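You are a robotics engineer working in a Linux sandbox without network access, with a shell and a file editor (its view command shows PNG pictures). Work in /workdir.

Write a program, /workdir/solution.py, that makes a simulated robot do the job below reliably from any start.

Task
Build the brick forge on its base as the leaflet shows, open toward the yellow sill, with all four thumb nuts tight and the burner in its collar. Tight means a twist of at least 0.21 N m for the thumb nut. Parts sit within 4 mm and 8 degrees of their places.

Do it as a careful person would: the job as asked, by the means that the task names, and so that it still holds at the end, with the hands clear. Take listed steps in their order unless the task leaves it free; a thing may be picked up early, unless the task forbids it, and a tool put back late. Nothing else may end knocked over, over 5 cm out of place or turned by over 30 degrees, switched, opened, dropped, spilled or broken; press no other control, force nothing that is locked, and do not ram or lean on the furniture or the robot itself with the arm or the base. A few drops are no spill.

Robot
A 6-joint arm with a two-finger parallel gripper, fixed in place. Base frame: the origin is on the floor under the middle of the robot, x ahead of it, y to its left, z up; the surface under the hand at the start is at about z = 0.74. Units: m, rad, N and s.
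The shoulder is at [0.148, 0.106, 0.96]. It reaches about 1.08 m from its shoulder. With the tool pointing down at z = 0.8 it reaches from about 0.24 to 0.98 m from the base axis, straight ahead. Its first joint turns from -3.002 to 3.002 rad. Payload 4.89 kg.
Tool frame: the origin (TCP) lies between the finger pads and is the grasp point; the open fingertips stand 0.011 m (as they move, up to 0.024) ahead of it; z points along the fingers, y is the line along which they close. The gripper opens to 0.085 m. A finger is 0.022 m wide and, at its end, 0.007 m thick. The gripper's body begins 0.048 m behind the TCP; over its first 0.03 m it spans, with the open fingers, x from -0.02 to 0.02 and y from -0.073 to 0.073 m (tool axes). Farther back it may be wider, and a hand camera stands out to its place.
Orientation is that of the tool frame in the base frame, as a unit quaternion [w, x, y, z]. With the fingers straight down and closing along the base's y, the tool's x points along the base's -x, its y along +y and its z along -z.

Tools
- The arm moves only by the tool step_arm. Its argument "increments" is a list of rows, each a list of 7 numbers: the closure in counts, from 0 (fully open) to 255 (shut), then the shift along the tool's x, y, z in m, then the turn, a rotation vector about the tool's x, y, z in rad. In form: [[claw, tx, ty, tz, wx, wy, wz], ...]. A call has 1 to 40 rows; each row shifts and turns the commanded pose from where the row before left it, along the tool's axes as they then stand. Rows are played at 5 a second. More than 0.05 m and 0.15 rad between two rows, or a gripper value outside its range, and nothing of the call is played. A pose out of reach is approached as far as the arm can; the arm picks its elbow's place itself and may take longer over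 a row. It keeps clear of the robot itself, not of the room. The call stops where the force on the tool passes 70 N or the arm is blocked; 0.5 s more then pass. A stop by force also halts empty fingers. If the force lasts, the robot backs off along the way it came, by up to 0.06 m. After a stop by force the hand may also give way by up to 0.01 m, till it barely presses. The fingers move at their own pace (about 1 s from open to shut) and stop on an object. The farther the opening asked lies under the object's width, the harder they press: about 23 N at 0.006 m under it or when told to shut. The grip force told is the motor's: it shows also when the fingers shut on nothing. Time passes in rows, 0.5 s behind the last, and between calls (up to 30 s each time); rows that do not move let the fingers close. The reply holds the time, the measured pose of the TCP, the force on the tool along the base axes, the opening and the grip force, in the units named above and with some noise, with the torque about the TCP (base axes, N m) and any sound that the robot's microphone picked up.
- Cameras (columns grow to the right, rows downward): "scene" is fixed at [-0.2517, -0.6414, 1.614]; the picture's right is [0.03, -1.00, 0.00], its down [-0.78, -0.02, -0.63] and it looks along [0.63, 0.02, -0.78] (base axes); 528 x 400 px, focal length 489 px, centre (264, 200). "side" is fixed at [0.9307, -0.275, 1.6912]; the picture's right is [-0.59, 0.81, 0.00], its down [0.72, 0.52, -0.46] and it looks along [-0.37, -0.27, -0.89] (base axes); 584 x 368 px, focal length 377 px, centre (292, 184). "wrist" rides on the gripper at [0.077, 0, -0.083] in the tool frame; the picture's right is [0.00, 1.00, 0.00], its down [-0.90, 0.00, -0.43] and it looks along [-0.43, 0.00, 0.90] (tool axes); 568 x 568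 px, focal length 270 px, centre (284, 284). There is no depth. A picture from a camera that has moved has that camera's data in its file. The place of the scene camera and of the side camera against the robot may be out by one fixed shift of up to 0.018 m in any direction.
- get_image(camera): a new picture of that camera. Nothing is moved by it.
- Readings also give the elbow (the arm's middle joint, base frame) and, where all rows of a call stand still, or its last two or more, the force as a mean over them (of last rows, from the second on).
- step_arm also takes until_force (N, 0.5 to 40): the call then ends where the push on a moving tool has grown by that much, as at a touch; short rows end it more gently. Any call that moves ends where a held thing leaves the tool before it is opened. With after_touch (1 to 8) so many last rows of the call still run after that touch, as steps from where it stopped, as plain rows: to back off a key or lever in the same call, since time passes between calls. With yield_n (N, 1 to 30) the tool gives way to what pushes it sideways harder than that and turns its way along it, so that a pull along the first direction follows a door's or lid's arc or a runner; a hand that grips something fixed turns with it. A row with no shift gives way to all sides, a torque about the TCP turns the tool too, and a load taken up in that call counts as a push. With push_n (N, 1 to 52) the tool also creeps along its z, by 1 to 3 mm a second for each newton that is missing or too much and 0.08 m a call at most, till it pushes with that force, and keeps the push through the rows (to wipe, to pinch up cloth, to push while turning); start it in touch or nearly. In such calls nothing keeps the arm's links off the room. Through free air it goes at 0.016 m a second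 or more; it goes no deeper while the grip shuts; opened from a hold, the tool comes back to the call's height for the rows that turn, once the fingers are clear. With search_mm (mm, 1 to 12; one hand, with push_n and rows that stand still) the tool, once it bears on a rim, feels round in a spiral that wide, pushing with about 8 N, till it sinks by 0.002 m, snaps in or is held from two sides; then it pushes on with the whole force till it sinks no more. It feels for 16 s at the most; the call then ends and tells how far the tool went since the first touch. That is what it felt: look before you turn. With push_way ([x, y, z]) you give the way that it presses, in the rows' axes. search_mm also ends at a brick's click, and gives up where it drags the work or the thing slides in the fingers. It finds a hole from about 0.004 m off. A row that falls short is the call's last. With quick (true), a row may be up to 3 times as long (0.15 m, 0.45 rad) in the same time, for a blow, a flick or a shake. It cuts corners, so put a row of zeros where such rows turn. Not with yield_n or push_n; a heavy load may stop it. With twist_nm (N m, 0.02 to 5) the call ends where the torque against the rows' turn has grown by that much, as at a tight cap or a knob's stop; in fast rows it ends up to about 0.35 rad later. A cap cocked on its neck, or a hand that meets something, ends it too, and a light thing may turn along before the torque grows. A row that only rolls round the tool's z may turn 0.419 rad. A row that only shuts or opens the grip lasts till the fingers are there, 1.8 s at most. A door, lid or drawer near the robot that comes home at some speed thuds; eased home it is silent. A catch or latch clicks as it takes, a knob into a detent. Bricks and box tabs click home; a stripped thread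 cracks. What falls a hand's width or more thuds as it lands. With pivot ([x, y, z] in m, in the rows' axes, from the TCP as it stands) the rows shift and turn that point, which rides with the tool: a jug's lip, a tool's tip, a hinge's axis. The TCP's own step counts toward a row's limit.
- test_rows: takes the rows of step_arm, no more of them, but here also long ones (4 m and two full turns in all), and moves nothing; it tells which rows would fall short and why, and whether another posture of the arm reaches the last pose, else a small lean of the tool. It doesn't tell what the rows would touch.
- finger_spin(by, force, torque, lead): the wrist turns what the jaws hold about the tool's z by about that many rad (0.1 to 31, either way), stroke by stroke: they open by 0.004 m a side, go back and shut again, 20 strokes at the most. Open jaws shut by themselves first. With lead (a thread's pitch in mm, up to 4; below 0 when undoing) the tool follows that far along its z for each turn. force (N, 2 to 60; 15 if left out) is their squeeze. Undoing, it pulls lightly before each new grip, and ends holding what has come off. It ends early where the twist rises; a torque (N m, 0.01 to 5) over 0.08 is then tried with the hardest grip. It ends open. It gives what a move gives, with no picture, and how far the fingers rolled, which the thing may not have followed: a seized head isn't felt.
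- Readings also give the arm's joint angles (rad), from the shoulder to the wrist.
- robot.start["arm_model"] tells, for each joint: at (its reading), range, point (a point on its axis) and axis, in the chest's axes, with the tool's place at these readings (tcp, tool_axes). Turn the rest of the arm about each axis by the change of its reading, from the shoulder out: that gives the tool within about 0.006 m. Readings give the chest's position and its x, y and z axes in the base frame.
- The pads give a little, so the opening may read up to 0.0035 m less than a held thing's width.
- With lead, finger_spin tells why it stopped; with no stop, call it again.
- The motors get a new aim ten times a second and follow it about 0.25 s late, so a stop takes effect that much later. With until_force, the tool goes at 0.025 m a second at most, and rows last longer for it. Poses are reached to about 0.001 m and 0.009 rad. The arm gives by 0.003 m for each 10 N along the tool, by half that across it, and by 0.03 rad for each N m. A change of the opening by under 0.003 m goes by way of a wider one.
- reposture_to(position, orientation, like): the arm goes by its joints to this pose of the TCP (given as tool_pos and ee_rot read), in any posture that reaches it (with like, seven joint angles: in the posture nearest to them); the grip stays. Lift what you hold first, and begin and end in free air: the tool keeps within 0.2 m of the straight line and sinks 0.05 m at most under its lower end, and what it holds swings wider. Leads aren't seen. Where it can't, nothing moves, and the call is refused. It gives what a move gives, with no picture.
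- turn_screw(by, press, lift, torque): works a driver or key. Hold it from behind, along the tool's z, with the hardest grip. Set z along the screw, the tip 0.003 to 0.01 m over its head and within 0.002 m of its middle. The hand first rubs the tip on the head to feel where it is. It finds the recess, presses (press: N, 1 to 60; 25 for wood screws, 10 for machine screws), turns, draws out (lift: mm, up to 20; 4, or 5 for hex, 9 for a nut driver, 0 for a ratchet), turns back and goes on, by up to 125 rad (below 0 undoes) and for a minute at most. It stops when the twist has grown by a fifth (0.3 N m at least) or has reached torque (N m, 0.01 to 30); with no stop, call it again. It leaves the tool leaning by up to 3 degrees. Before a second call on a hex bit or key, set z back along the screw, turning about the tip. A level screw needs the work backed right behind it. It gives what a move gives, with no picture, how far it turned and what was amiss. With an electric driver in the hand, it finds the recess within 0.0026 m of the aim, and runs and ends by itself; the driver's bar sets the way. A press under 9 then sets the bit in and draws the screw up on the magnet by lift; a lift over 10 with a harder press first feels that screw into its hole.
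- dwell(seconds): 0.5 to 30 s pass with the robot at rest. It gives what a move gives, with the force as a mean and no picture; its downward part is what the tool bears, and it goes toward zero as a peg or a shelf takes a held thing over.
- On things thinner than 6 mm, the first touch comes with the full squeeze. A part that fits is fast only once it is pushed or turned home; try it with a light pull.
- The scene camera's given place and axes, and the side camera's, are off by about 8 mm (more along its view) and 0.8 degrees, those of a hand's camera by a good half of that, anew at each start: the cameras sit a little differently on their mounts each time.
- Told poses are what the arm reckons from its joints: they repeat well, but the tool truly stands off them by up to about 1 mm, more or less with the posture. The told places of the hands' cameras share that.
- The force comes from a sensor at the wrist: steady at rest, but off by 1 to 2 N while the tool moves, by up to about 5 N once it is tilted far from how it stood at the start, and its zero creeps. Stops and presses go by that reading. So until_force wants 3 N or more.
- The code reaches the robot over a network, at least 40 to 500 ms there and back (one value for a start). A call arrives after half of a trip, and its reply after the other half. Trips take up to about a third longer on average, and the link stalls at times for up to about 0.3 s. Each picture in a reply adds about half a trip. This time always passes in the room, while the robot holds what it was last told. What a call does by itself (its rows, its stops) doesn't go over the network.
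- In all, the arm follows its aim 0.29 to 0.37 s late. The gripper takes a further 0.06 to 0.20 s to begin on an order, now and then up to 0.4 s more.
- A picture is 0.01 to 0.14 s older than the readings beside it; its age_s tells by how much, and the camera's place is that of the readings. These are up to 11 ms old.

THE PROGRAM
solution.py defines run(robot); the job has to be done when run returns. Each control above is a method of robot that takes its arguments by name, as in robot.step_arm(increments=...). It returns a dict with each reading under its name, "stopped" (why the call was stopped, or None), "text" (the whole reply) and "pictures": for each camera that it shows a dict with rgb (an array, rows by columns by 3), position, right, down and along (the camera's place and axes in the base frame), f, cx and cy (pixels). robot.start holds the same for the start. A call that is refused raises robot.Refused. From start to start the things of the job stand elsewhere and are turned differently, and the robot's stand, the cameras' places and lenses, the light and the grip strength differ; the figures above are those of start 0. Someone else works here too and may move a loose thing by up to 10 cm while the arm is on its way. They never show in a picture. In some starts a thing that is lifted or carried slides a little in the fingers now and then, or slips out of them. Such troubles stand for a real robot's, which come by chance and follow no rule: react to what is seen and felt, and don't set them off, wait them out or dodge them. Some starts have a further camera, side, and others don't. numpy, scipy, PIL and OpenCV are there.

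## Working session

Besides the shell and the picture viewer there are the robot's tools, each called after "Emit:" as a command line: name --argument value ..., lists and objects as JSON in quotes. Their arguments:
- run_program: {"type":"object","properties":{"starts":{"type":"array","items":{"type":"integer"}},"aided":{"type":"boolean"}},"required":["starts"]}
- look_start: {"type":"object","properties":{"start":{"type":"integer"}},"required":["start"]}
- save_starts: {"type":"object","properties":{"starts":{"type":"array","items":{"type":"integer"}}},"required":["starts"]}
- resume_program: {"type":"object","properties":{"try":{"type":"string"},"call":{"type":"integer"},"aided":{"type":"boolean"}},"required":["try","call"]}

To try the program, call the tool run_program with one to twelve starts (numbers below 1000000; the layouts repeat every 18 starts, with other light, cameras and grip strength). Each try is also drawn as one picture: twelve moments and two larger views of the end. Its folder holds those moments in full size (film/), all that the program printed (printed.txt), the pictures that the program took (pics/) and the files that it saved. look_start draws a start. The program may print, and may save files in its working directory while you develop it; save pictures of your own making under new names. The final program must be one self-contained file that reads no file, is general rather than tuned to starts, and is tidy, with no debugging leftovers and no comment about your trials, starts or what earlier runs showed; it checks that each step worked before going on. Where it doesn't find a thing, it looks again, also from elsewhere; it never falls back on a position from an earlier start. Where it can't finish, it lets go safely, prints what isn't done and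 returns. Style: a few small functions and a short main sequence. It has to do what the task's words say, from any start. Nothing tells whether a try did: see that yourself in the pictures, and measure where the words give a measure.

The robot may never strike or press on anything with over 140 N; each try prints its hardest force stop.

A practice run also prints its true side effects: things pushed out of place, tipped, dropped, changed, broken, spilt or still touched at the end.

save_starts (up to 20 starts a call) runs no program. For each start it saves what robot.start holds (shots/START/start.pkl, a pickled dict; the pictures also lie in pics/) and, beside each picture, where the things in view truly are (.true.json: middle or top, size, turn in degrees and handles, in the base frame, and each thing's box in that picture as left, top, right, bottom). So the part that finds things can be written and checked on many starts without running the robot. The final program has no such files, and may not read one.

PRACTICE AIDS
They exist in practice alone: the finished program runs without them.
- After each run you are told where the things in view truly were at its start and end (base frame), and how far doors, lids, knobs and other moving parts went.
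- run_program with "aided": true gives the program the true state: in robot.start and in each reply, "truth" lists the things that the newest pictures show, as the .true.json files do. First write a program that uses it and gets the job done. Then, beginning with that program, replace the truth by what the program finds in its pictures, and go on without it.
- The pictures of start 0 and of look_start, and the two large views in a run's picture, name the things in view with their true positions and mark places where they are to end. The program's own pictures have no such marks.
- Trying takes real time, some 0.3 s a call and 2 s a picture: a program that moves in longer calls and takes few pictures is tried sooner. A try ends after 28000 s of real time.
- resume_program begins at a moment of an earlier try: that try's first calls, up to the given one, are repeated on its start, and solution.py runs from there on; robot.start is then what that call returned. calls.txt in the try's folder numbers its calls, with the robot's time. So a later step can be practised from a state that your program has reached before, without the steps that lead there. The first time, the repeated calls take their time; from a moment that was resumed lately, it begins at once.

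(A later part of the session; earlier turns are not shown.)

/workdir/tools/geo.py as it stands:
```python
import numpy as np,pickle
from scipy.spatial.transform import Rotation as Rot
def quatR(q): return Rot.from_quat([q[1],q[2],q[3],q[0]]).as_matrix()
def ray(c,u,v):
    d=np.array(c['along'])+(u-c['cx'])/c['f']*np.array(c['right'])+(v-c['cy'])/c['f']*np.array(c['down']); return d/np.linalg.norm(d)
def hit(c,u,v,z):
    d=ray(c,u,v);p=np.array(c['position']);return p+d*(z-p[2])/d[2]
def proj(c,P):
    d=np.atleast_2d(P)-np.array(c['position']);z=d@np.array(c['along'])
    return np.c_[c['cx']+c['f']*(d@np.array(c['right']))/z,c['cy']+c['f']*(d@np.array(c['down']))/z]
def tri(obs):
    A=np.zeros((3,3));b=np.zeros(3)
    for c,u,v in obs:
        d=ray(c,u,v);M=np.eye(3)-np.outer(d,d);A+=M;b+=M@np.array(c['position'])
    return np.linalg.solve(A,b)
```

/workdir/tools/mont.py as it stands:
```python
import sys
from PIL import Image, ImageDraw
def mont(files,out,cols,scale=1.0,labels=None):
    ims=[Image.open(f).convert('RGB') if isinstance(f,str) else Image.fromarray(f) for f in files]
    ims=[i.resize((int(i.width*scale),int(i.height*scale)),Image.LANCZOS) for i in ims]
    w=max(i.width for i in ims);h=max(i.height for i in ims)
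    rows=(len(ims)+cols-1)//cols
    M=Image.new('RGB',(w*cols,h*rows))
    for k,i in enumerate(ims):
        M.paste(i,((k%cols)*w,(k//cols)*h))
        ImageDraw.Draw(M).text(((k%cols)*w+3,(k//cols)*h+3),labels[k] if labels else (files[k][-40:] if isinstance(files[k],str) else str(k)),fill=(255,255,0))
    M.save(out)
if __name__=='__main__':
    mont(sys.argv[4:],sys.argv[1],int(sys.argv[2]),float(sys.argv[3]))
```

Emit:
run_program --starts '[8]'

```text
start 8: the program ran to its end; ended at 64 s after 54 calls; force stops 0; side effects: none; picture: runs/004_start8/film.png
truly, at the start (base frame, m): forge base middle [0.638, -0.005, 0.816], turned -90.0 degrees; long brick middle [0.723, 0.314, 0.765], turned 0.0 degrees; short brick middle [0.557, -0.501, 0.756], turned 16.0 degrees; short brick middle [0.498, -0.171, 0.762], turned 9.0 degrees; medium brick middle [0.753, 0.178, 0.765], turned 0.0 degrees; medium brick middle [0.753, 0.246, 0.765], turned 1.0 degrees; plain brick middle [0.789, -0.054, 0.756], turned -94.0 degrees; long brick middle [0.75, 0.385, 0.765], turned -8.0 degrees; short brick middle [0.474, 0.306, 0.756], turned -100.0 degrees; short brick middle [0.46, 0.14, 0.756], turned -170.0 degrees; forge roof middle [0.754, -0.29, 0.785], turned -90.0 degrees; gas burner middle [0.44, -0.326, 0.801], turned 149.0 degrees; thumb nut middle [0.461, 0.074, 0.748], turned 56.0 degrees; thumb nut middle [0.608, 0.2, 0.757], turned 151.0 degrees; thumb nut middle [0.496, 0.429, 0.748], turned 72.0 degrees; thumb nut middle [0.422, 0.202, 0.748], turned -103.0 degrees
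truly, at the end (base frame, m): forge base middle [0.638, -0.005, 0.816], turned -90.0 degrees; long brick middle [0.723, 0.314, 0.765], turned 0.0 degrees; short brick middle [0.557, -0.501, 0.756], turned 16.0 degrees; short brick middle [0.498, -0.171, 0.762], turned 9.0 degrees; medium brick middle [0.753, 0.178, 0.765], turned 0.0 degrees; medium brick middle [0.753, 0.246, 0.765], turned 1.0 degrees; plain brick middle [0.789, -0.054, 0.756], turned -94.0 degrees; long brick middle [0.75, 0.385, 0.765], turned -8.0 degrees; short brick middle [0.474, 0.306, 0.756], turned -100.0 degrees; short brick middle [0.46, 0.14, 0.756], turned -170.0 degrees; forge roof middle [0.754, -0.29, 0.785], turned -90.0 degrees; gas burner middle [0.44, -0.326, 0.801], turned 149.0 degrees; thumb nut middle [0.461, 0.074, 0.748], turned 56.0 degrees; thumb nut middle [0.608, 0.2, 0.757], turned 151.0 degrees; thumb nut middle [0.496, 0.429, 0.748], turned 72.0 degrees; thumb nut middle [0.422, 0.202, 0.748], turned -103.0 degrees
e-04]
go [ 0.698 -0.005  1.   ] err [0.0001 0.     0.    ] None [-0.1, 0.4, 0.1] [] t 8.6
go [ 0.698 -0.005  1.   ] err [0.0001 0.0003 0.    ] None [-0.3, 0.7, 0.8] [] t 9.6
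go [ 0.7945 -0.005   0.9561] err [-0.0002 -0.0003  0.0003] None [0.3, 0.2, -0.8] [] t 11.6
go [ 0.7945 -0.005   0.9561] err [-0.     -0.0003  0.0002] None [0.3, 0.8, -0.9] [] t 12.6
go [ 0.6185 -0.005   1.0061] err [0.     0.0002 0.0003] None [-0.1, 0.9, 1.2] [] t 14.7
go [ 0.6185 -0.005   1.0061] err [0.0001 0.0001 0.0004] None [0.4, 0.2, 0.6] [] t 15.7
go [0.638 0.055 1.   ] err [ 0.0003 -0.0003 -0.0001] None [0.0, 0.1, 0.2] [] t 19.3
go [0.638 0.055 1.   ] err [ 0.0004 -0.0003  0.    ] None [-0.1, 0.1, 0.0] [] t 20.3
go [0.6381 0.1515 0.9561] err [ 0.0011 -0.0006  0.0002] None [0.6, 0.7, 0.7] [] t 23.0
go [0.6381 0.1515 0.9561] err [0.0003 0.0003 0.0004] None [-0.4, 0.3, 1.0] [] t 24.9
go [ 0.638 -0.065  1.   ] err [-0.0003  0.0007  0.0002] None [-0.4, 0.4, -0.3] [] t 30.7
go [ 0.638 -0.065  1.   ] err [-0.0003  0.0006  0.0003] None [-0.3, 0.6, 0.2] [] t 31.7
go [ 0.6381 -0.1615  0.9561] err [-0.0001  0.0005  0.0009] None [-0.1, 0.2, -0.2] [] t 33.5
go [ 0.6381 -0.1615  0.9561] err [-0.      0.0006  0.0008] None [-0.9, 0.2, 0.3] [] t 34.4
go [0.5005 0.0439 1.0089] err [ 0.012  -0.0183 -0.004 ] None [0.6, -0.2, 0.6] [] t 38.2
go [0.5005 0.0439 1.0089] err [ 0.0121 -0.018  -0.004 ] None [0.3, -0.4, 0.7] [] t 39.2
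go [0.726  0.0856 1.0613] err [-0.2127 -0.0607 -0.0566] None [-0.3, 0.0, 1.1] [] t 40.6
go [0.726  0.0856 1.0613] err [-0.2127 -0.0607 -0.0566] None [-0.3, 0.3, 1.5] [] t 41.6
go [ 0.7094 -0.0785  0.95  ] err [-0.1955  0.1027  0.0549] None [-0.6, 0.7, 1.0] [] t 43.0
go [ 0.7094 -0.0785  0.95  ] err [-0.1955  0.1027  0.0549] None [-0.7, 0.5, 1.4] [] t 44.0
go [ 0.7544 -0.005   0.95  ] err [-0.234  -0.0566  0.0556] None [-0.8, 0.7, 0.9] [] t 46.4
go [ 0.7544 -0.005   0.95  ] err [-0.234  -0.0566  0.0554] None [-0.5, 0.2, 0.8] [] t 47.4
go [ 0.8135 -0.005   1.1044] err [-0.3571 -0.0899  0.0502] None [-0.1, -0.6, 0.3] [] t 49.4
go [ 0.8135 -0.005   1.1044] err [-0.357  -0.0899  0.0499] None [0.3, -0.4, 0.2] [] t 50.3
[0.1223 0.6735 1.4058] [ 0.4476 -0.6312 -0.6334]
[0.310292 0.408396 1.079772]
go [0.5 0.  1.2] err [0.202  0.0854 0.0749] None [-0.1, 0.2, 0.9] [] t 53.3
go [0.3103 0.4084 1.0798] err [ 0.5189 -0.3947  0.171 ] None [-0.4, 0.7, 0.8] [] t 54.9
grip 150 0.0351 0.1
go [0.3103 0.4084 1.0798] err [ 0.5184 -0.3942  0.1705] None [-0.7, -0.3, 0.6] [] t 60.9
grip 0 0.0853 0.0
```

```bash
cd /workdir; head -12 runs/004_start8/printed.txt | cut -c1-330; cat > tools/cal.py <<'E'
import sys; sys.path.insert(0,'tools')
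from geo import *
import cv2, itertools, time
from scipy.optimize import least_squares
np.set_printoptions(precision=4,suppress=True,linewidth=150)
def load(f):
    c=pickle.load(open(f,'rb'))['pictures']['wrist']; return c
def calib(cs,extra=False,verbose=True):
    sift=cv2.SIFT_create(2000,contrastThreshold=0.008)
    F=[]
    for c in cs:
        g=cv2.cvtColor(c['rgb'],cv2.COLOR_RGB2GRAY); m=np.zeros_like(g); m[:335]=1
        k,d=sift.detectAndCompute(g,m); F.append((np.array([x.pt for x in k]),d))
    Rs=[np.array([c['right'],c['down'],c['along']]).T for c in cs]; Ps=[np.array(c['position']) for c in cs]
    I=[];J=[];A=[];B=[]
    for i,j in itertools.combinations(range(len(cs)),2):
        for a,b in cv2.BFMatcher().knnMatch(F[i][1],F[j][1],k=2):
            if a.distance<.75*b.distance: I.append(i);J.append(j);A.append(F[i][0][a.queryIdx]);B.append(F[j][0][a.trainIdx])
    I,J,A,B=map(np.array,(I,J,A,B)); Rs=np.array(Rs);Ps=np.array(Ps)
    def rays(x,I,A):
        n=(A-0.25+0.5-284)/cs[0]['f']
        if len(x)>6: n=n*(1+x[6]+x[7]*(n**2).sum(1)[:,None])
        d=np.c_[n,np.ones(len(n))]@Rot.from_rotvec(x[3:6]).as_matrix().T
        d=np.einsum('nij,nj->ni',Rs[I],d); return Ps[I]+Rs[I]@x[:3],d/np.linalg.norm(d,axis=1)[:,None]
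    def res(x,pts=False):
        p,d=rays(x,I,A);q,e=rays(x,J,B);n=np.cross(d,e);nn=np.linalg.norm(n,axis=1)
        if pts:
            t=np.einsum('ni,ni->n',np.cross(q-p,e),n)/nn**2; return p+d*t[:,None]
        return np.einsum('ni,ni->n',q-p,n)/nn*1000
    x=np.zeros(8 if extra else 6)
    for s in (3,1,.3): x=least_squares(res,x,loss='cauchy',f_scale=s,x_scale=.001).x
    r=res(x); ok=abs(r)<1
    if verbose:
        print(len(r),ok.sum(),x,'rms',r[ok].std())
        z=res(x,True)[ok,2]; h,e=np.histogram(z,np.arange(.7295,.8,.001)); print({round(a+.0005,3):int(b) for a,b in zip(e,h) if b>8})
    return x,I,J,r
if __name__=='__main__':
    cs=[load(f'runs/004_start8/cal{i}.pkl') for i in range(7)]
    t=time.time();x,I,J,r=calib(cs);print(time.time()-t)
    for i,j in itertools.combinations(range(7),2):
        m=(I==i)&(J==j)&(abs(r)<1.5); print(i,j,m.sum(),np.round(r[m].mean(),2),np.round(r[m].std(),2),end=' | ')
    print();calib(cs,True)
    for s in [(0,1,3,5),(1,2,4,6),(0,4,6),(2,3,4,5)]: calib([cs[i] for i in s])
E
python3 tools/cal.py
```

```text
go [0.6 0.  1.1] err [0.0001 0.0001 0.0002] None [0.2, -0.3, 0.6] [] t 1.5
[0.6, -0.0004, 1.1003] [0.0, 0.0, 1.0, 0.0] [-0.251, 0.079, 0.0, 1.599, 1.677, 1.571, -0.251] [ 5.2280e-01 -5.0000e-04  1.1835e+00] [ 4.311e-01  7.000e-04 -9.022e-01] [-9.e-04  1.e+00  3.e-04]
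[0.6, -0.0004, 1.1003] [0.0, 0.0, 1.0, 0.0] [-0.251, 0.079, 0.0, 1.599, 1.677, 1.571, -0.251] [ 5.2280e-01 -5.0000e-04  1.1835e+00] [ 4.310e-01  7.000e-04 -9.023e-01] [-1.e-03  1.e+00  3.e-04]
[0.6, -0.0004, 1.1003] [0.0, 0.0, 1.0, 0.0] [-0.251, 0.079, 0.0, 1.599, 1.677, 1.571, -0.251] [ 5.2280e-01 -5.0000e-04  1.1835e+00] [ 4.310e-01  7.000e-04 -9.023e-01] [-1.e-03  1.e+00  3.e-04]
[0.6, -0.0003, 1.1003] [0.0, 0.0, 1.0, 0.0] [-0.251, 0.079, 0.0, 1.599, 1.677, 1.571, -0.251] [ 5.2280e-01 -5.0000e-04  1.1835e+00] [ 4.311e-01  7.000e-04 -9.023e-01] [-9.e-04  1.e+00  3.e-04]
go [ 0.698 -0.005  1.   ] err [0.0001 0.     0.    ] None [-0.1, 0.4, 0.1] [] t 8.6
go [ 0.698 -0.005  1.   ] err [0.0001 0.0003 0.    ] None [-0.3, 0.7, 0.8] [] t 9.6
go [ 0.7945 -0.005   0.9561] err [-0.0002 -0.0003  0.0003] None [0.3, 0.2, -0.8] [] t 11.6
go [ 0.7945 -0.005   0.9561] err [-0.     -0.0003  0.0002] None [0.3, 0.8, -0.9] [] t 12.6
go [ 0.6185 -0.005   1.0061] err [0.     0.0002 0.0003] None [-0.1, 0.9, 1.2] [] t 14.7
go [ 0.6185 -0.005   1.0061] err [0.0001 0.0001 0.0004] None [0.4, 0.2, 0.6] [] t 15.7
go [0.638 0.055 1.   ] err [ 0.0003 -0.0003 -0.0001] None [0.0, 0.1, 0.2] [] t 19.3
3338 2916 [-0.0003 -0.1324  0.3162 -0.0574 -0.0036  0.4914] rms 0.4117359624812475
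{np.float64(0.736): 10, np.float64(0.737): 142, np.float64(0.738): 119, np.float64(0.739): 175, np.float64(0.74): 487, np.float64(0.741): 1258, np.float64(0.742): 446, np.float64(0.743): 71, np.float64(0.744): 90, np.float64(0.745): 37, np.float64(0.756): 9}
1.3636324405670166
0 1 113 -0.26 0.2 | 0 2 192 0.0 0.04 | 0 3 154 -0.16 0.31 | 0 4 106 -0.7 0.38 | 0 5 161 0.24 0.18 | 0 6 95 0.34 0.52 | 1 2 95 -0.27 0.14 | 1 3 120 -0.09 0.74 | 1 4 77 -0.77 0.81 | 1 5 134 -0.12 0.17 | 1 6 165 0.1 0.52 | 2 3 149 -0.12 0.28 | 2 4 130 -0.57 0.38 | 2 5 143 -0.08 0.14 | 2 6 132 -0.09 0.32 | 3 4 274 -0.24 0.21 | 3 5 177 0.96 0.17 | 3 6 199 0.09 0.04 | 4 5 199 0.24 0.5 | 4 6 209 -0.08 0.24 | 5 6 255 0.92 0.25 | 
3338 3105 [-0.0003 -0.1323  0.3158 -0.792   0.1223  0.1758  1.8198 11.0328] rms 0.4151092734149463
{np.float64(0.737): 13, np.float64(0.738): 35, np.float64(0.739): 137, np.float64(0.74): 305, np.float64(0.741): 1686, np.float64(0.742): 719, np.float64(0.743): 68, np.float64(0.744): 51, np.float64(0.745): 24, np.float64(0.746): 9}
859 859 [-0.0002 -0.1316  0.3141  0.0216  0.4008 -0.9603] rms 0.37326524317128834
{np.float64(0.73): 41, np.float64(0.731): 27, np.float64(0.739): 72, np.float64(0.74): 33, np.float64(0.741): 15, np.float64(0.742): 82, np.float64(0.743): 273, np.float64(0.744): 106, np.float64(0.745): 67, np.float64(0.746): 9, np.float64(0.747): 26, np.float64(0.748): 36, np.float64(0.749): 24}
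867 860 [ 0.0001 -0.1322  0.3163 -0.2346  1.0434  1.5924] rms 0.3010217692942041
{np.float64(0.74): 11, np.float64(0.741): 842}
410 410 [-0.0002 -0.1326  0.3187  0.0158 -0.5119  1.054 ] rms 0.11487070568192818
{np.float64(0.738): 180, np.float64(0.739): 175, np.float64(0.74): 54}
1072 923 [ 0.0002 -0.1318  0.3163  0.0271 -1.047   2.9275] rms 0.22727193655111047
{np.float64(0.731): 69, np.float64(0.732): 46, np.float64(0.733): 11, np.float64(0.735): 12, np.float64(0.739): 33, np.float64(0.74): 24, np.float64(0.741): 509, np.float64(0.742): 51, np.float64(0.746): 32, np.float64(0.747): 76}
```

```bash
cd /workdir; python3 - <<'E'
s=open('tools/cal.py').read()
s=s.replace("        return np.einsum('ni,ni->n',q-p,n)/nn*1000","        b=q-p\n        return np.einsum('ni,ni->n',b,n)/np.sqrt((np.cross(d,b)**2+np.cross(e,b)**2).sum(1))*270")
s=s.replace("{round(a+.0005,3):int(b)","{float(round(a+.0005,3)):int(b)")
s=s.replace("nn=np.linalg.norm(n,axis=1)","nn=np.linalg.norm(n,axis=1)")
open('tools/cal.py','w').write(s)
E
python3 tools/cal.py
```

```text
3338 2308 [-0.0008  0.0101 -0.0506  0.0075 -0.0056  0.0012] rms 0.2581430247007211
{0.736: 11, 0.738: 11, 0.739: 29, 0.74: 29, 0.741: 28, 0.742: 20, 0.743: 16, 0.744: 10, 0.746: 10, 0.761: 16, 0.762: 13, 0.763: 18, 0.764: 25, 0.765: 52, 0.766: 213, 0.767: 486, 0.768: 380, 0.769: 115, 0.77: 40, 0.771: 26, 0.772: 17, 0.773: 16, 0.774: 28, 0.775: 45, 0.776: 76, 0.777: 50, 0.778: 17, 0.779: 14, 0.78: 12, 0.781: 9, 0.783: 12, 0.784: 11, 0.785: 16, 0.786: 36, 0.787: 27, 0.788: 19, 0.789: 17, 0.79: 11}
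1.0260541439056396
0 1 74 -0.11 0.35 | 0 2 149 0.05 0.29 | 0 3 92 -0.13 0.44 | 0 4 71 -0.01 0.24 | 0 5 93 -0.04 0.39 | 0 6 62 -0.03 0.25 | 1 2 64 -0.05 0.34 | 1 3 62 0.05 0.31 | 1 4 76 -0.23 0.3 | 1 5 73 -0.06 0.33 | 1 6 105 -0.03 0.26 | 2 3 100 -0.02 0.32 | 2 4 87 0.06 0.28 | 2 5 97 0.05 0.32 | 2 6 94 0.04 0.23 | 3 4 237 -0.03 0.3 | 3 5 122 -0.04 0.36 | 3 6 159 0.03 0.37 | 4 5 150 -0.04 0.38 | 4 6 174 -0.02 0.28 | 5 6 225 0.0 0.22 | 
3338 3338 [ -57.4129   85.4666 -327.4043    0.3197    0.0157    1.0749   -1.        0.    ] rms 0.0003010586039888182
{0.738: 329, 0.739: 156, 0.74: 474, 0.741: 1124, 0.742: 612, 0.743: 263, 0.745: 165, 0.763: 18, 0.764: 84, 0.765: 17}
859 502 [-0.0003  0.0185 -0.0716  0.0079 -0.0059 -0.0023] rms 0.3019289452641245
{0.765: 9, 0.766: 14, 0.767: 27, 0.768: 49, 0.769: 64, 0.77: 44, 0.771: 25, 0.772: 14, 0.773: 18, 0.774: 10, 0.776: 10, 0.777: 10, 0.778: 9, 0.779: 11, 0.789: 11}
867 590 [-0.0007  0.0291 -0.1002  0.007  -0.0059  0.0011] rms 0.23635919022497823
{0.741: 11, 0.769: 14, 0.77: 96, 0.771: 217, 0.772: 85, 0.773: 13, 0.781: 31, 0.782: 12}
410 302 [-0.0012 -0.009  -0.0013  0.0073 -0.0059  0.0057] rms 0.21311162118200672
{0.74: 12, 0.762: 20, 0.763: 84, 0.764: 59, 0.77: 10, 0.771: 26, 0.772: 9}
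1072 779 [-0.0002  0.0083 -0.046   0.0076 -0.0074  0.0012] rms 0.2611030527882618
{0.764: 23, 0.765: 33, 0.766: 160, 0.767: 145, 0.768: 47, 0.769: 14, 0.773: 10, 0.774: 19, 0.775: 11, 0.776: 14, 0.777: 11, 0.785: 10, 0.789: 10}
```

```bash
cd /workdir; cat > tools/lib0.py <<'E'
import numpy as np, pickle, time
from scipy.spatial.transform import Rotation as Rot
from PIL import Image
np.set_printoptions(precision=4,suppress=True,linewidth=160)
def quatR(q): return Rot.from_quat([q[1],q[2],q[3],q[0]]).as_matrix()
def rotv(v): return Rot.from_rotvec(v).as_matrix()
FLIP=np.diag([-1.,1,-1])
def down(yaw,tilt=0.0):
    return rotv([0,0,yaw])@FLIP@rotv([0,tilt,0])
def wrap(a): return (a+np.pi)%(2*np.pi)-np.pi
def pan(p):
    return np.arctan2(p[1],p[0]-.06)-np.arcsin(.134/np.hypot(p[0]-.06,p[1]))
def split(p,R):
    z=R[:,2]; ax=np.cross([0,0,-1],z); n=np.linalg.norm(ax)
    lean=ax/max(n,1e-9)*np.arctan2(n,-z[2]); U=rotv(-lean)@R@FLIP
    q=pan(p-.242*z)
    return q+wrap(np.arctan2(U[1,0],U[0,0])-q),lean
class Arm:
    def __init__(s,robot):
        s.r=robot; s.last=robot.start; s.sync(); s.claw=0 if s.last['width']>.08 else 255; s.verbose=True
    def sync(s): s.p=np.array(s.last['tool_pos']); s.R=quatR(s.last['ee_rot'])
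    def rows(s,p,R,dl=0.045,da=0.13):
        y0,l0=split(s.p,s.R); y1,l1=split(p,R)
        n=int(max(1,np.ceil(np.linalg.norm(p-s.p)/dl),np.ceil((abs(y1-y0)+np.linalg.norm(l1-l0))/da)))
        out=[];Rc=s.R
        for i in range(1,n+1):
            Rn=rotv(l0+(l1-l0)*i/n)@down(y0+(y1-y0)*i/n)
            out.append([s.claw,*(Rc.T@(p-s.p)/n),*Rot.from_matrix(Rc.T@Rn).as_rotvec()]); Rc=Rn
        return [[float(x) for x in r] for r in out]
    def go(s,p,R=None,dl=0.045,da=0.13,still=0,**kw):
        p=np.array(p,float); R=s.R if R is None else R
        rows=s.rows(p,R,dl,da)+[[s.claw,0,0,0,0,0,0]]*still
        for i in range(0,len(rows),40):
            s.last=s.r.step_arm(increments=rows[i:i+40],**kw)
            if s.last['stopped']: break
        err=np.array(s.last['tool_pos'])-p
        if s.last['stopped'] or np.linalg.norm(err)>.008:
            s.sync()
            if s.verbose: print(s.last['text'].replace('\n',' | ')[:700])
        else: s.p,s.R=p,R
        if s.verbose: print('go',p,'err',err,s.last['stopped'],s.last['wrist_force'],'t',s.last['time'])
        return s.last
    def fix(s,p,R=None):
        R=s.R if R is None else R
        s.go(p,R,still=1); s.sync(); return s.go(p,R,still=1)
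    def grip(s,claw,n=1):
        s.claw=claw; s.last=s.r.step_arm(increments=[[claw,0,0,0,0,0,0]]*n); print('grip',claw,s.last['width'],s.last['gripper_force']); return s.last
    def pic(s,name,cam='wrist'):
        r=s.r.get_image(camera=cam); r['pose']=(s.last['tool_pos'],s.last['ee_rot'],s.last['width']); pickle.dump(r,open(name+'.pkl','wb')); Image.fromarray(r['pictures'][cam]['rgb']).save(name+'.png'); return r
E
cat tools/lib0.py > solution.py; cat >> solution.py <<'E'
def run(robot):
    a=Arm(robot)
    B=np.array([0.638,-0.005,0.74])
    a.go([0.6,0,1.1],down(0))
    k=0
    for yaw,tilt,d,o in [(0,0,.26,0),(0,.4,.22,0),(0,-.3,.36,0),(1.57,0,.22,0.03),(1.57,.4,.34,0),(-1.57,0,.36,-.05),(-1.57,.4,.24,0),(-2.8,0.3,.30,0),(0.8,0.2,.34,.08),(-0.8,0.2,.22,0),(0,0.3,.2,-.05),(0,0.3,.4,.1)]:
        R=down(yaw,tilt); p=B-R[:,2]*d-R[:,0]*0.06+R[:,1]*o
        p[2]=max(p[2],0.95)
        a.go(p,R,still=2); a.pic('cal%d'%k); k+=1
    c=robot.start['pictures']['scene']
    p=np.array(c['position'])+0.42*np.array(c['along'])
    p[2]-=0.08
    h=np.arctan2(c['along'][1],c['along'][0])
    a.go([0.5,0,1.2],down(0))
    R=rotv(np.array(c['right'])*-0.68)
    a.go(p,down(h+np.pi/2)); a.pic('hand0','scene')
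    a.grip(150,3); a.pic('hand1','scene')
    a.go(p,down(h+np.pi)); a.pic('hand2','scene')
    a.grip(0,3); a.pic('hand3','scene')
    a.grip(150,3)
    A=np.array([0.598,0.077,0.892]); R=down(np.arctan2(-.85,.53))
    a.go([0.5,0.1,1.1],R)
    a.fix(A+[0,0,0.06],R)
    a.verbose=False
    for x,y in [(x,0) for x in [.0,.02,.03,.04,.05,.06,.07,.08,.09,.10,.11,.12]]+[(.08,.015),(.08,.025),(.08,.035),(.08,.045),(.08,-.025),(.08,-.035),(.08,-.045),(.05,.025),(.05,.035)]:
        p=A-R[:,0]*x-R[:,1]*y
        a.go(p+[0,0,-.02],R,still=1)
        r=a.go(p+[0,0,-.105],R,dl=.004,until_force=3.5)
        print('probe',x,y,'behind',round(.892-r['tool_pos'][2],4),r['stopped'],r['wrist_force'],r['torque'])
        if x==0: print(r['text'])
        a.sync(); a.go(p+[0,0,-.02],R)
    a.go(p+[0,0,.1],R)
E
```

```text
(no output)
```

Emit:
run_program --starts '[8]' --aided true

```text
start 8: the program ran to its end; ended at 233 s after 102 calls; force stops 0; side effects: none; picture: runs/005_start8/film.png
truly, at the start (base frame, m): forge base middle [0.638, -0.005, 0.816], turned -90.0 degrees; long brick middle [0.723, 0.314, 0.765], turned 0.0 degrees; short brick middle [0.557, -0.501, 0.756], turned 16.0 degrees; short brick middle [0.498, -0.171, 0.762], turned 9.0 degrees; medium brick middle [0.753, 0.178, 0.765], turned 0.0 degrees; medium brick middle [0.753, 0.246, 0.765], turned 1.0 degrees; plain brick middle [0.789, -0.054, 0.756], turned -94.0 degrees; long brick middle [0.75, 0.385, 0.765], turned -8.0 degrees; short brick middle [0.474, 0.306, 0.756], turned -100.0 degrees; short brick middle [0.46, 0.14, 0.756], turned -170.0 degrees; forge roof middle [0.754, -0.29, 0.785], turned -90.0 degrees; gas burner middle [0.44, -0.326, 0.801], turned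 149.0 degrees; thumb nut middle [0.461, 0.074, 0.748], turned 56.0 degrees; thumb nut middle [0.608, 0.2, 0.757], turned 151.0 degrees; thumb nut middle [0.496, 0.429, 0.748], turned 72.0 degrees; thumb nut middle [0.422, 0.202, 0.748], turned -103.0 degrees
truly, at the end (base frame, m): forge base middle [0.638, -0.005, 0.816], turned -90.0 degrees; long brick middle [0.723, 0.314, 0.765], turned 0.0 degrees; short brick middle [0.557, -0.501, 0.756], turned 16.0 degrees; short brick middle [0.498, -0.171, 0.762], turned 9.0 degrees; medium brick middle [0.753, 0.178, 0.765], turned 0.0 degrees; medium brick middle [0.753, 0.246, 0.765], turned 1.0 degrees; plain brick middle [0.789, -0.054, 0.756], turned -94.0 degrees; long brick middle [0.75, 0.385, 0.765], turned -8.0 degrees; short brick middle [0.474, 0.306, 0.756], turned -100.0 degrees; short brick middle [0.46, 0.14, 0.756], turned -170.0 degrees; forge roof middle [0.754, -0.29, 0.785], turned -90.0 degrees; gas burner middle [0.44, -0.326, 0.801], turned 149.0 degrees; thumb nut middle [0.461, 0.074, 0.748], turned 56.0 degrees; thumb nut middle [0.608, 0.2, 0.757], turned 151.0 degrees; thumb nut middle [0.496, 0.429, 0.748], turned 72.0 degrees; thumb nut middle [0.422, 0.202, 0.748], turned -103.0 degrees
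s asked; the commanded pose now lies on the row's line, as far along as the tool got [-0.4, -0.3, 1.4] [0.04, -0.06, 0.01]
probe 0.11 0 behind 0.1049 stopped in row 22: the force on the tool changed by as much as was asked; the commanded pose now lies on the row's line, as far along as the tool got [0.1, 0.4, 1.0] [-0.04, 0.02, -0.02]
probe 0.12 0 behind 0.105 stopped in row 22: the force on the tool changed by as much as was asked; the commanded pose now lies on the row's line, as far along as the tool got [0.0, 0.4, 1.1] [-0.04, 0.0, 0.0]
probe 0.08 0.015 behind 0.084 stopped in row 19: the force on the tool changed by as much as was asked; the commanded pose now lies on the row's line, as far along as the tool got [0.1, -0.3, 0.5] [0.05, 0.0, -0.02]
probe 0.08 0.025 behind 0.1052 stopped in row 22: the force on the tool changed by as much as was asked; the commanded pose now lies on the row's line, as far along as the tool got [0.4, 0.4, 0.8] [-0.03, 0.04, 0.0]
probe 0.08 0.035 behind 0.105 stopped in row 22: the force on the tool changed by as much as was asked; the commanded pose now lies on the row's line, as far along as the tool got [-0.4, -0.6, 1.7] [0.08, -0.07, -0.02]
probe 0.08 0.045 behind 0.1051 stopped in row 22: the force on the tool changed by as much as was asked; the commanded pose now lies on the row's line, as far along as the tool got [0.1, -0.3, 1.8] [0.03, -0.01, 0.02]
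probe 0.08 -0.025 behind 0.1051 stopped in row 22: the force on the tool changed by as much as was asked; the commanded pose now lies on the row's line, as far along as the tool got [0.9, -0.6, 1.3] [0.08, 0.07, 0.0]
probe 0.08 -0.035 behind 0.1051 stopped in row 22: the force on the tool changed by as much as was asked; the commanded pose now lies on the row's line, as far along as the tool got [0.4, 0.0, 1.0] [0.02, 0.02, -0.01]
probe 0.08 -0.045 behind 0.105 stopped in row 22: the force on the tool changed by as much as was asked; the commanded pose now lies on the row's line, as far along as the tool got [0.0, -0.1, 1.6] [0.04, -0.04, 0.01]
probe 0.05 0.025 behind 0.105 stopped in row 22: the force on the tool changed by as much as was asked; the commanded pose now lies on the row's line, as far along as the tool got [0.0, 0.1, 1.8] [0.01, -0.01, 0.01]
probe 0.05 0.035 behind 0.1049 stopped in row 22: the force on the tool changed by as much as was asked; the commanded pose now lies on the row's line, as far along as the tool got [0.7, -0.6, 1.1] [0.1, 0.04, 0.0]
```

```bash
cd /workdir; grep probe runs/005_start8/printed.txt | sed 's/: the force on the tool changed.*got//' ; grep -A16 "probe 0.0 0" runs/005_start8/printed.txt | tail -15; grep grip runs/005_start8/printed.txt; python3 - <<'E'
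import sys; sys.path.insert(0,'tools')
from cal import *
from mont import mont
cs=[load(f'runs/005_start8/cal{i}.pkl') for i in range(12)]
t=time.time();x,I,J,r=calib(cs);print(time.time()-t)
for s in [(0,1,3,5),(1,2,4,6),(0,4,6,10),(2,3,4,5),(7,8,9,10,11)]: calib([cs[i] for i in s])
mont([f'runs/005_start8/hand{i}.png' for i in range(4)],'v/a.png',2,1.4)
E
```

```text
probe 0.0 0 behind 0.0478 stopped in row 10 [-0.2, -0.1, 1.0] [0.03, -0.02, -0.01]
probe 0.02 0 behind 0.0998 stopped in row 22 [-0.3, 0.1, 0.8] [0.02, -0.06, -0.02]
probe 0.03 0 behind 0.1018 stopped in row 22 [0.1, -0.4, 0.8] [0.09, -0.01, 0.0]
probe 0.04 0 behind 0.1049 stopped in row 22 [-0.2, -0.4, 0.8] [0.04, -0.04, 0.0]
probe 0.05 0 behind 0.105 stopped in row 22 [0.1, 0.0, 1.3] [0.02, 0.01, -0.01]
probe 0.06 0 behind 0.0935 stopped in row 21 [-0.1, 0.4, 0.8] [-0.05, -0.03, -0.01]
probe 0.07 0 behind 0.0883 stopped in row 20 [0.1, -0.1, 0.6] [0.0, 0.0, -0.01]
probe 0.08 0 behind 0.0839 stopped in row 19 [-0.4, -0.3, 0.7] [0.1, -0.06, -0.01]
probe 0.09 0 behind 0.0875 stopped in row 20 [-0.5, -0.2, 0.7] [0.05, -0.09, 0.0]
probe 0.1 0 behind 0.1048 stopped in row 22 [-0.4, -0.3, 1.4] [0.04, -0.06, 0.01]
probe 0.11 0 behind 0.1049 stopped in row 22 [0.1, 0.4, 1.0] [-0.04, 0.02, -0.02]
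probe 0.12 0 behind 0.105 stopped in row 22 [0.0, 0.4, 1.1] [-0.04, 0.0, 0.0]
probe 0.08 0.015 behind 0.084 stopped in row 19 [0.1, -0.3, 0.5] [0.05, 0.0, -0.02]
probe 0.08 0.025 behind 0.1052 stopped in row 22 [0.4, 0.4, 0.8] [-0.03, 0.04, 0.0]
probe 0.08 0.035 behind 0.105 stopped in row 22 [-0.4, -0.6, 1.7] [0.08, -0.07, -0.02]
probe 0.08 0.045 behind 0.1051 stopped in row 22 [0.1, -0.3, 1.8] [0.03, -0.01, 0.02]
probe 0.08 -0.025 behind 0.1051 stopped in row 22 [0.9, -0.6, 1.3] [0.08, 0.07, 0.0]
probe 0.08 -0.035 behind 0.1051 stopped in row 22 [0.4, 0.0, 1.0] [0.02, 0.02, -0.01]
probe 0.08 -0.045 behind 0.105 stopped in row 22 [0.0, -0.1, 1.6] [0.04, -0.04, 0.01]
probe 0.05 0.025 behind 0.105 stopped in row 22 [0.0, 0.1, 1.8] [0.01, -0.01, 0.01]
probe 0.05 0.035 behind 0.1049 stopped in row 22 [0.7, -0.6, 1.1] [0.1, 0.04, 0.0]
tool_pos: [0.5991, 0.077, 0.8442]
ee_rot: [0.002, 0.485, 0.875, -0.001]
wrist_force: [-0.2, -0.1, 1.0]
torque: [0.03, -0.02, -0.01]
width: 0.0351
gripper_force: 0.2
joint angles: [-0.105, 0.351, 0.0, 1.99, 2.344, 1.574, 0.908]
elbow: [0.206, -0.0078, 1.359]
joints allow a turn about the tool's z of: [2.094, -3.84]
chest position: [0.0001, 0.0001, 0.9598]
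chest axes: [[1.0, 0.0, 0.0], [0.0, 1.0, 0.0], [0.0, 0.0, 1.0]]
stopped in row 10: the force on the tool changed by as much as was asked; the commanded pose now lies on the row's line, as far along as the tool got
probe 0.02 0 behind 0.0998 stopped in row 22: the force on the tool changed by as much as was asked; the commanded pose now lies on the row's line, as far along as the tool got [-0.3, 0.1, 0.8] [0.02, -0.06, -0.02]
probe 0.03 0 behind 0.1018 stopped in row 22: the force on the tool changed by as much as was asked; the commanded pose now lies on the row's line, as far along as the tool got [0.1, -0.4, 0.8] [0.09, -0.01, 0.0]
probe 0.04 0 behind 0.1049 stopped in row 22: the force on the tool changed by as much as was asked; the commanded pose now lies on the row's line, as far along as the tool got [-0.2, -0.4, 0.8] [0.04, -0.04, 0.0]
time: 47.4 | tool_pos: [0.8079, 0.0838, 1.0921] | ee_rot: [-0.148, 0.0, 0.989, 0.0] | wrist_force: [0.4, -0.5, 0.0] | torque: [0.08, 0.04, -0.03] | width: 0.0853 | gripper_force: 0.1 | joint angles: [-0.061, 1.059, 0.0, 0.019, 0.784, 1.59, -0.059] | elbow: [0.4307, -0.0159, 1.1682] | out of reach, approached as far as the arm can: row 5 (row 5: joint 3 at its end (1 is at the shoulder); short by 0.018 m and 0.0 rad) | joints allow a turn about the tool's z of: [2.967, -2.967] | chest position: [0.0001, 0.0001, 0.9598] | chest axes: [[1.0, 0.0001, 0.0], [-0.0001, 1.0, 0.0], [0.0, 0.0, 1.0]]
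grip 150 0.0351 0.0
grip 0 0.0853 0.0
grip 150 0.0351 0.0
gripper_force: 0.2
9762 6178 [-0.0009 -0.0055 -0.0106  0.0065 -0.0057  0.0035] rms 0.28290973912013373
{0.731: 15, 0.733: 13, 0.734: 16, 0.735: 16, 0.736: 36, 0.737: 58, 0.738: 86, 0.739: 119, 0.74: 157, 0.741: 110, 0.742: 71, 0.743: 52, 0.744: 49, 0.745: 35, 0.746: 25, 0.747: 29, 0.748: 19, 0.749: 18, 0.75: 10, 0.751: 17, 0.752: 14, 0.753: 25, 0.754: 31, 0.755: 13, 0.756: 25, 0.757: 33, 0.758: 36, 0.759: 42, 0.76: 75, 0.761: 159, 0.762: 383, 0.763: 915, 0.764: 1020, 0.765: 566, 0.766: 251, 0.767: 102, 0.768: 70, 0.769: 50, 0.77: 68, 0.771: 141, 0.772: 184, 0.773: 79, 0.774: 49, 0.775: 27, 0.776: 27, 0.777: 33, 0.778: 34, 0.779: 40, 0.78: 58, 0.781: 96, 0.782: 52, 0.783: 40, 0.784: 30, 0.785: 16, 0.786: 9, 0.787: 13, 0.789: 13, 0.79: 11, 0.791: 11, 0.795: 12, 0.796: 12, 0.799: 9}
2.0180089473724365
770 470 [-0.0003 -0.0032 -0.0111  0.012  -0.0099  0.0101] rms 0.30208050601906417
{0.74: 11, 0.741: 11, 0.761: 10, 0.762: 25, 0.763: 77, 0.764: 90, 0.765: 33, 0.766: 12, 0.767: 16, 0.768: 11, 0.771: 12, 0.772: 9, 0.782: 11}
803 478 [-0.0014 -0.0061 -0.012   0.0045 -0.006   0.0084] rms 0.24773167803845722
{0.739: 20, 0.74: 14, 0.741: 9, 0.763: 39, 0.764: 142, 0.765: 103, 0.766: 20, 0.771: 9, 0.772: 21, 0.773: 12}
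827 534 [-0.0012 -0.0054 -0.0106  0.0071 -0.0055  0.0051] rms 0.2558485591231256
{0.739: 16, 0.74: 9, 0.742: 9, 0.761: 9, 0.762: 36, 0.763: 106, 0.764: 104, 0.765: 47, 0.766: 9, 0.771: 21, 0.772: 20, 0.773: 9, 0.78: 16}
929 567 [-0.0007 -0.0048 -0.0107  0.0082 -0.0063  0.004 ] rms 0.2833342369261559
{0.74: 16, 0.741: 11, 0.762: 23, 0.763: 56, 0.764: 102, 0.765: 79, 0.766: 40, 0.767: 9, 0.768: 9, 0.771: 10, 0.772: 20, 0.773: 11}
1486 873 [-0.0009 -0.0055 -0.0097  0.0069 -0.0055  0.0031] rms 0.2848240134444342
{0.737: 13, 0.738: 14, 0.739: 24, 0.74: 24, 0.741: 13, 0.742: 9, 0.759: 9, 0.76: 22, 0.761: 41, 0.762: 126, 0.763: 152, 0.764: 86, 0.765: 42, 0.766: 15, 0.77: 19, 0.771: 26, 0.772: 14, 0.773: 11, 0.779: 11, 0.78: 22, 0.781: 16}
```

View /workdir/v/a.png

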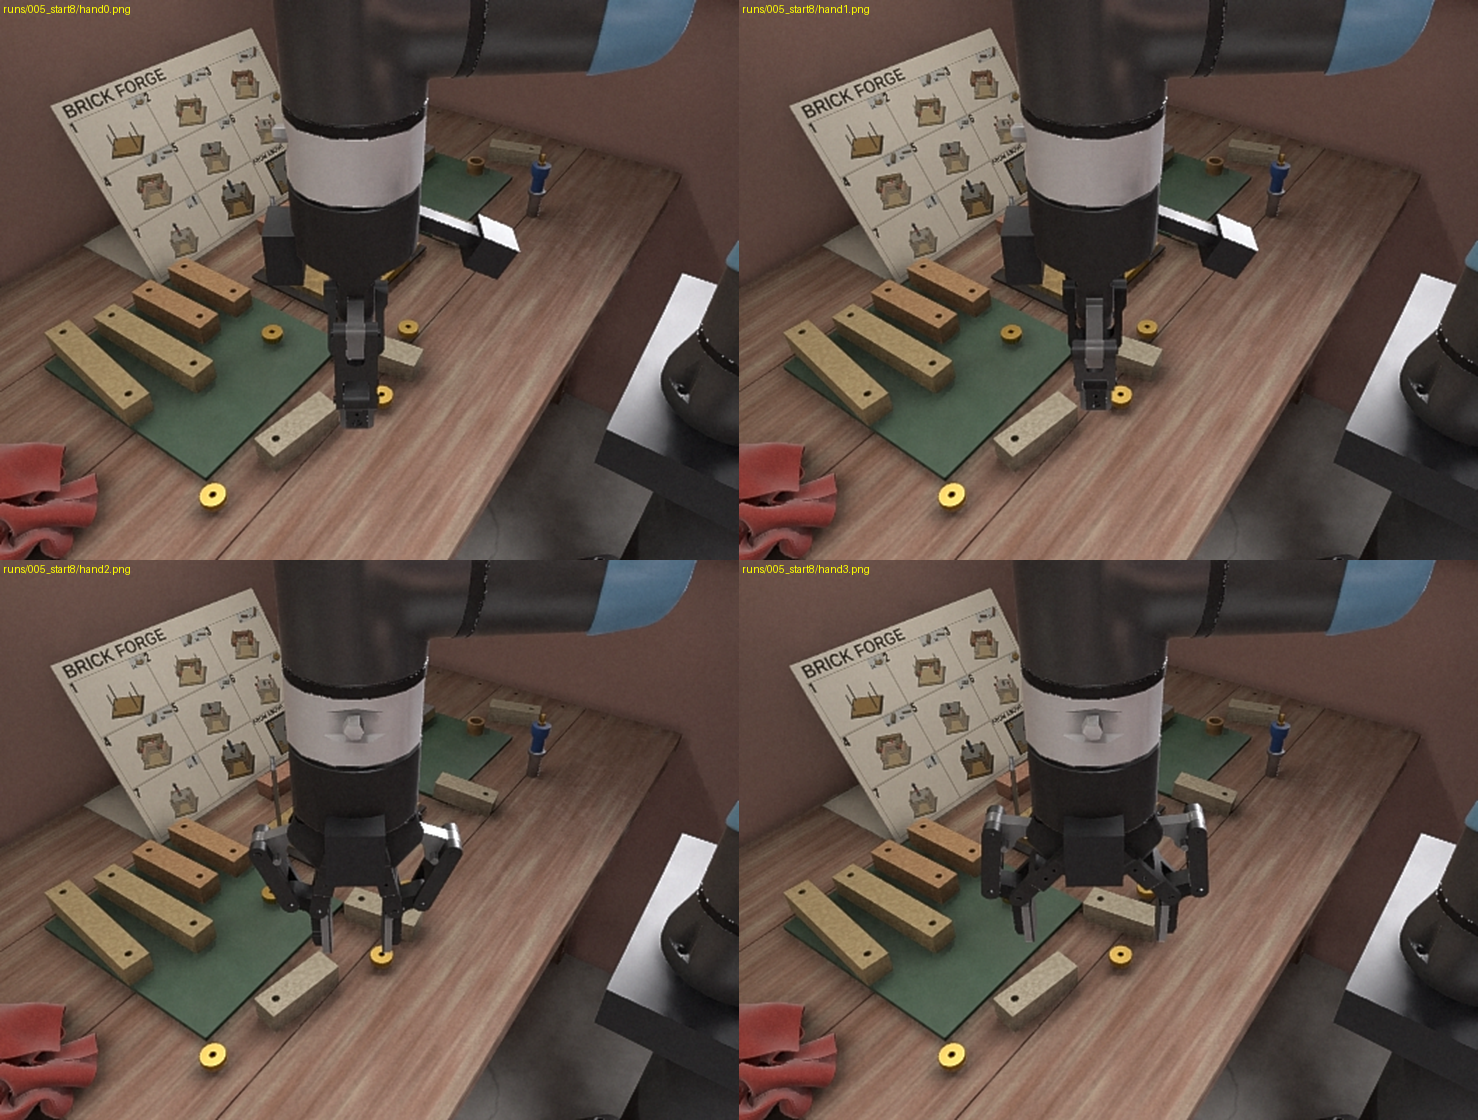

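```bash
cd /workdir; cat tools/lib0.py > solution.py; cat >> solution.py <<'E'
def run(robot):
    a=Arm(robot); a.verbose=False
    c=robot.start['pictures']['scene']; p=np.array(c['position']); al=np.array(c['along']); A=p+al*(0.74-p[2])/al[2]
    h=np.arctan2(A[1],A[0]-.06); v=np.array([np.cos(h),np.sin(h),0])
    a.go([*a.p[:2],1.14])
    a.go(A-v*0.1+[0,0,0.42],down(h),still=1); r=a.pic('first')
    b=[t for t in r['truth'] if t['name']=='forge base'][0]
    B=np.array([*b['centre'][:2],0.74]); h=np.arctan2(B[1],B[0]-.06)
    h=np.radians(b['yaw'])+np.pi/2*np.round((h-np.radians(b['yaw']))/(np.pi/2)); h=wrap(h)
    v=np.array([np.cos(h),np.sin(h),0]); u=np.array([v[1],-v[0],0]); z=np.array([0,0,1.])
    for i,(uu,vv) in enumerate([(0,-.02),(-.33,-.02),(-.33,-.2),(0,-.2),(.33,-.2),(.33,-.02)]):
        a.go(B+u*uu+v*vv+z*.33,down(h),still=1); a.pic('sur%d'%i)
    for i,(yaw,tilt,uu,vv,zz) in enumerate([(1.3,-.35,.04,-.06,.27),(1.3,0,-.02,.03,.21),(-1.3,0.35,.13,0.03,.21),(0,0,0,.03,.21)]):
        a.go(B+u*uu+v*vv+z*zz,down(h+yaw,tilt),still=1); a.pic('cal%d'%i)
E
```

```text
(no output)
```

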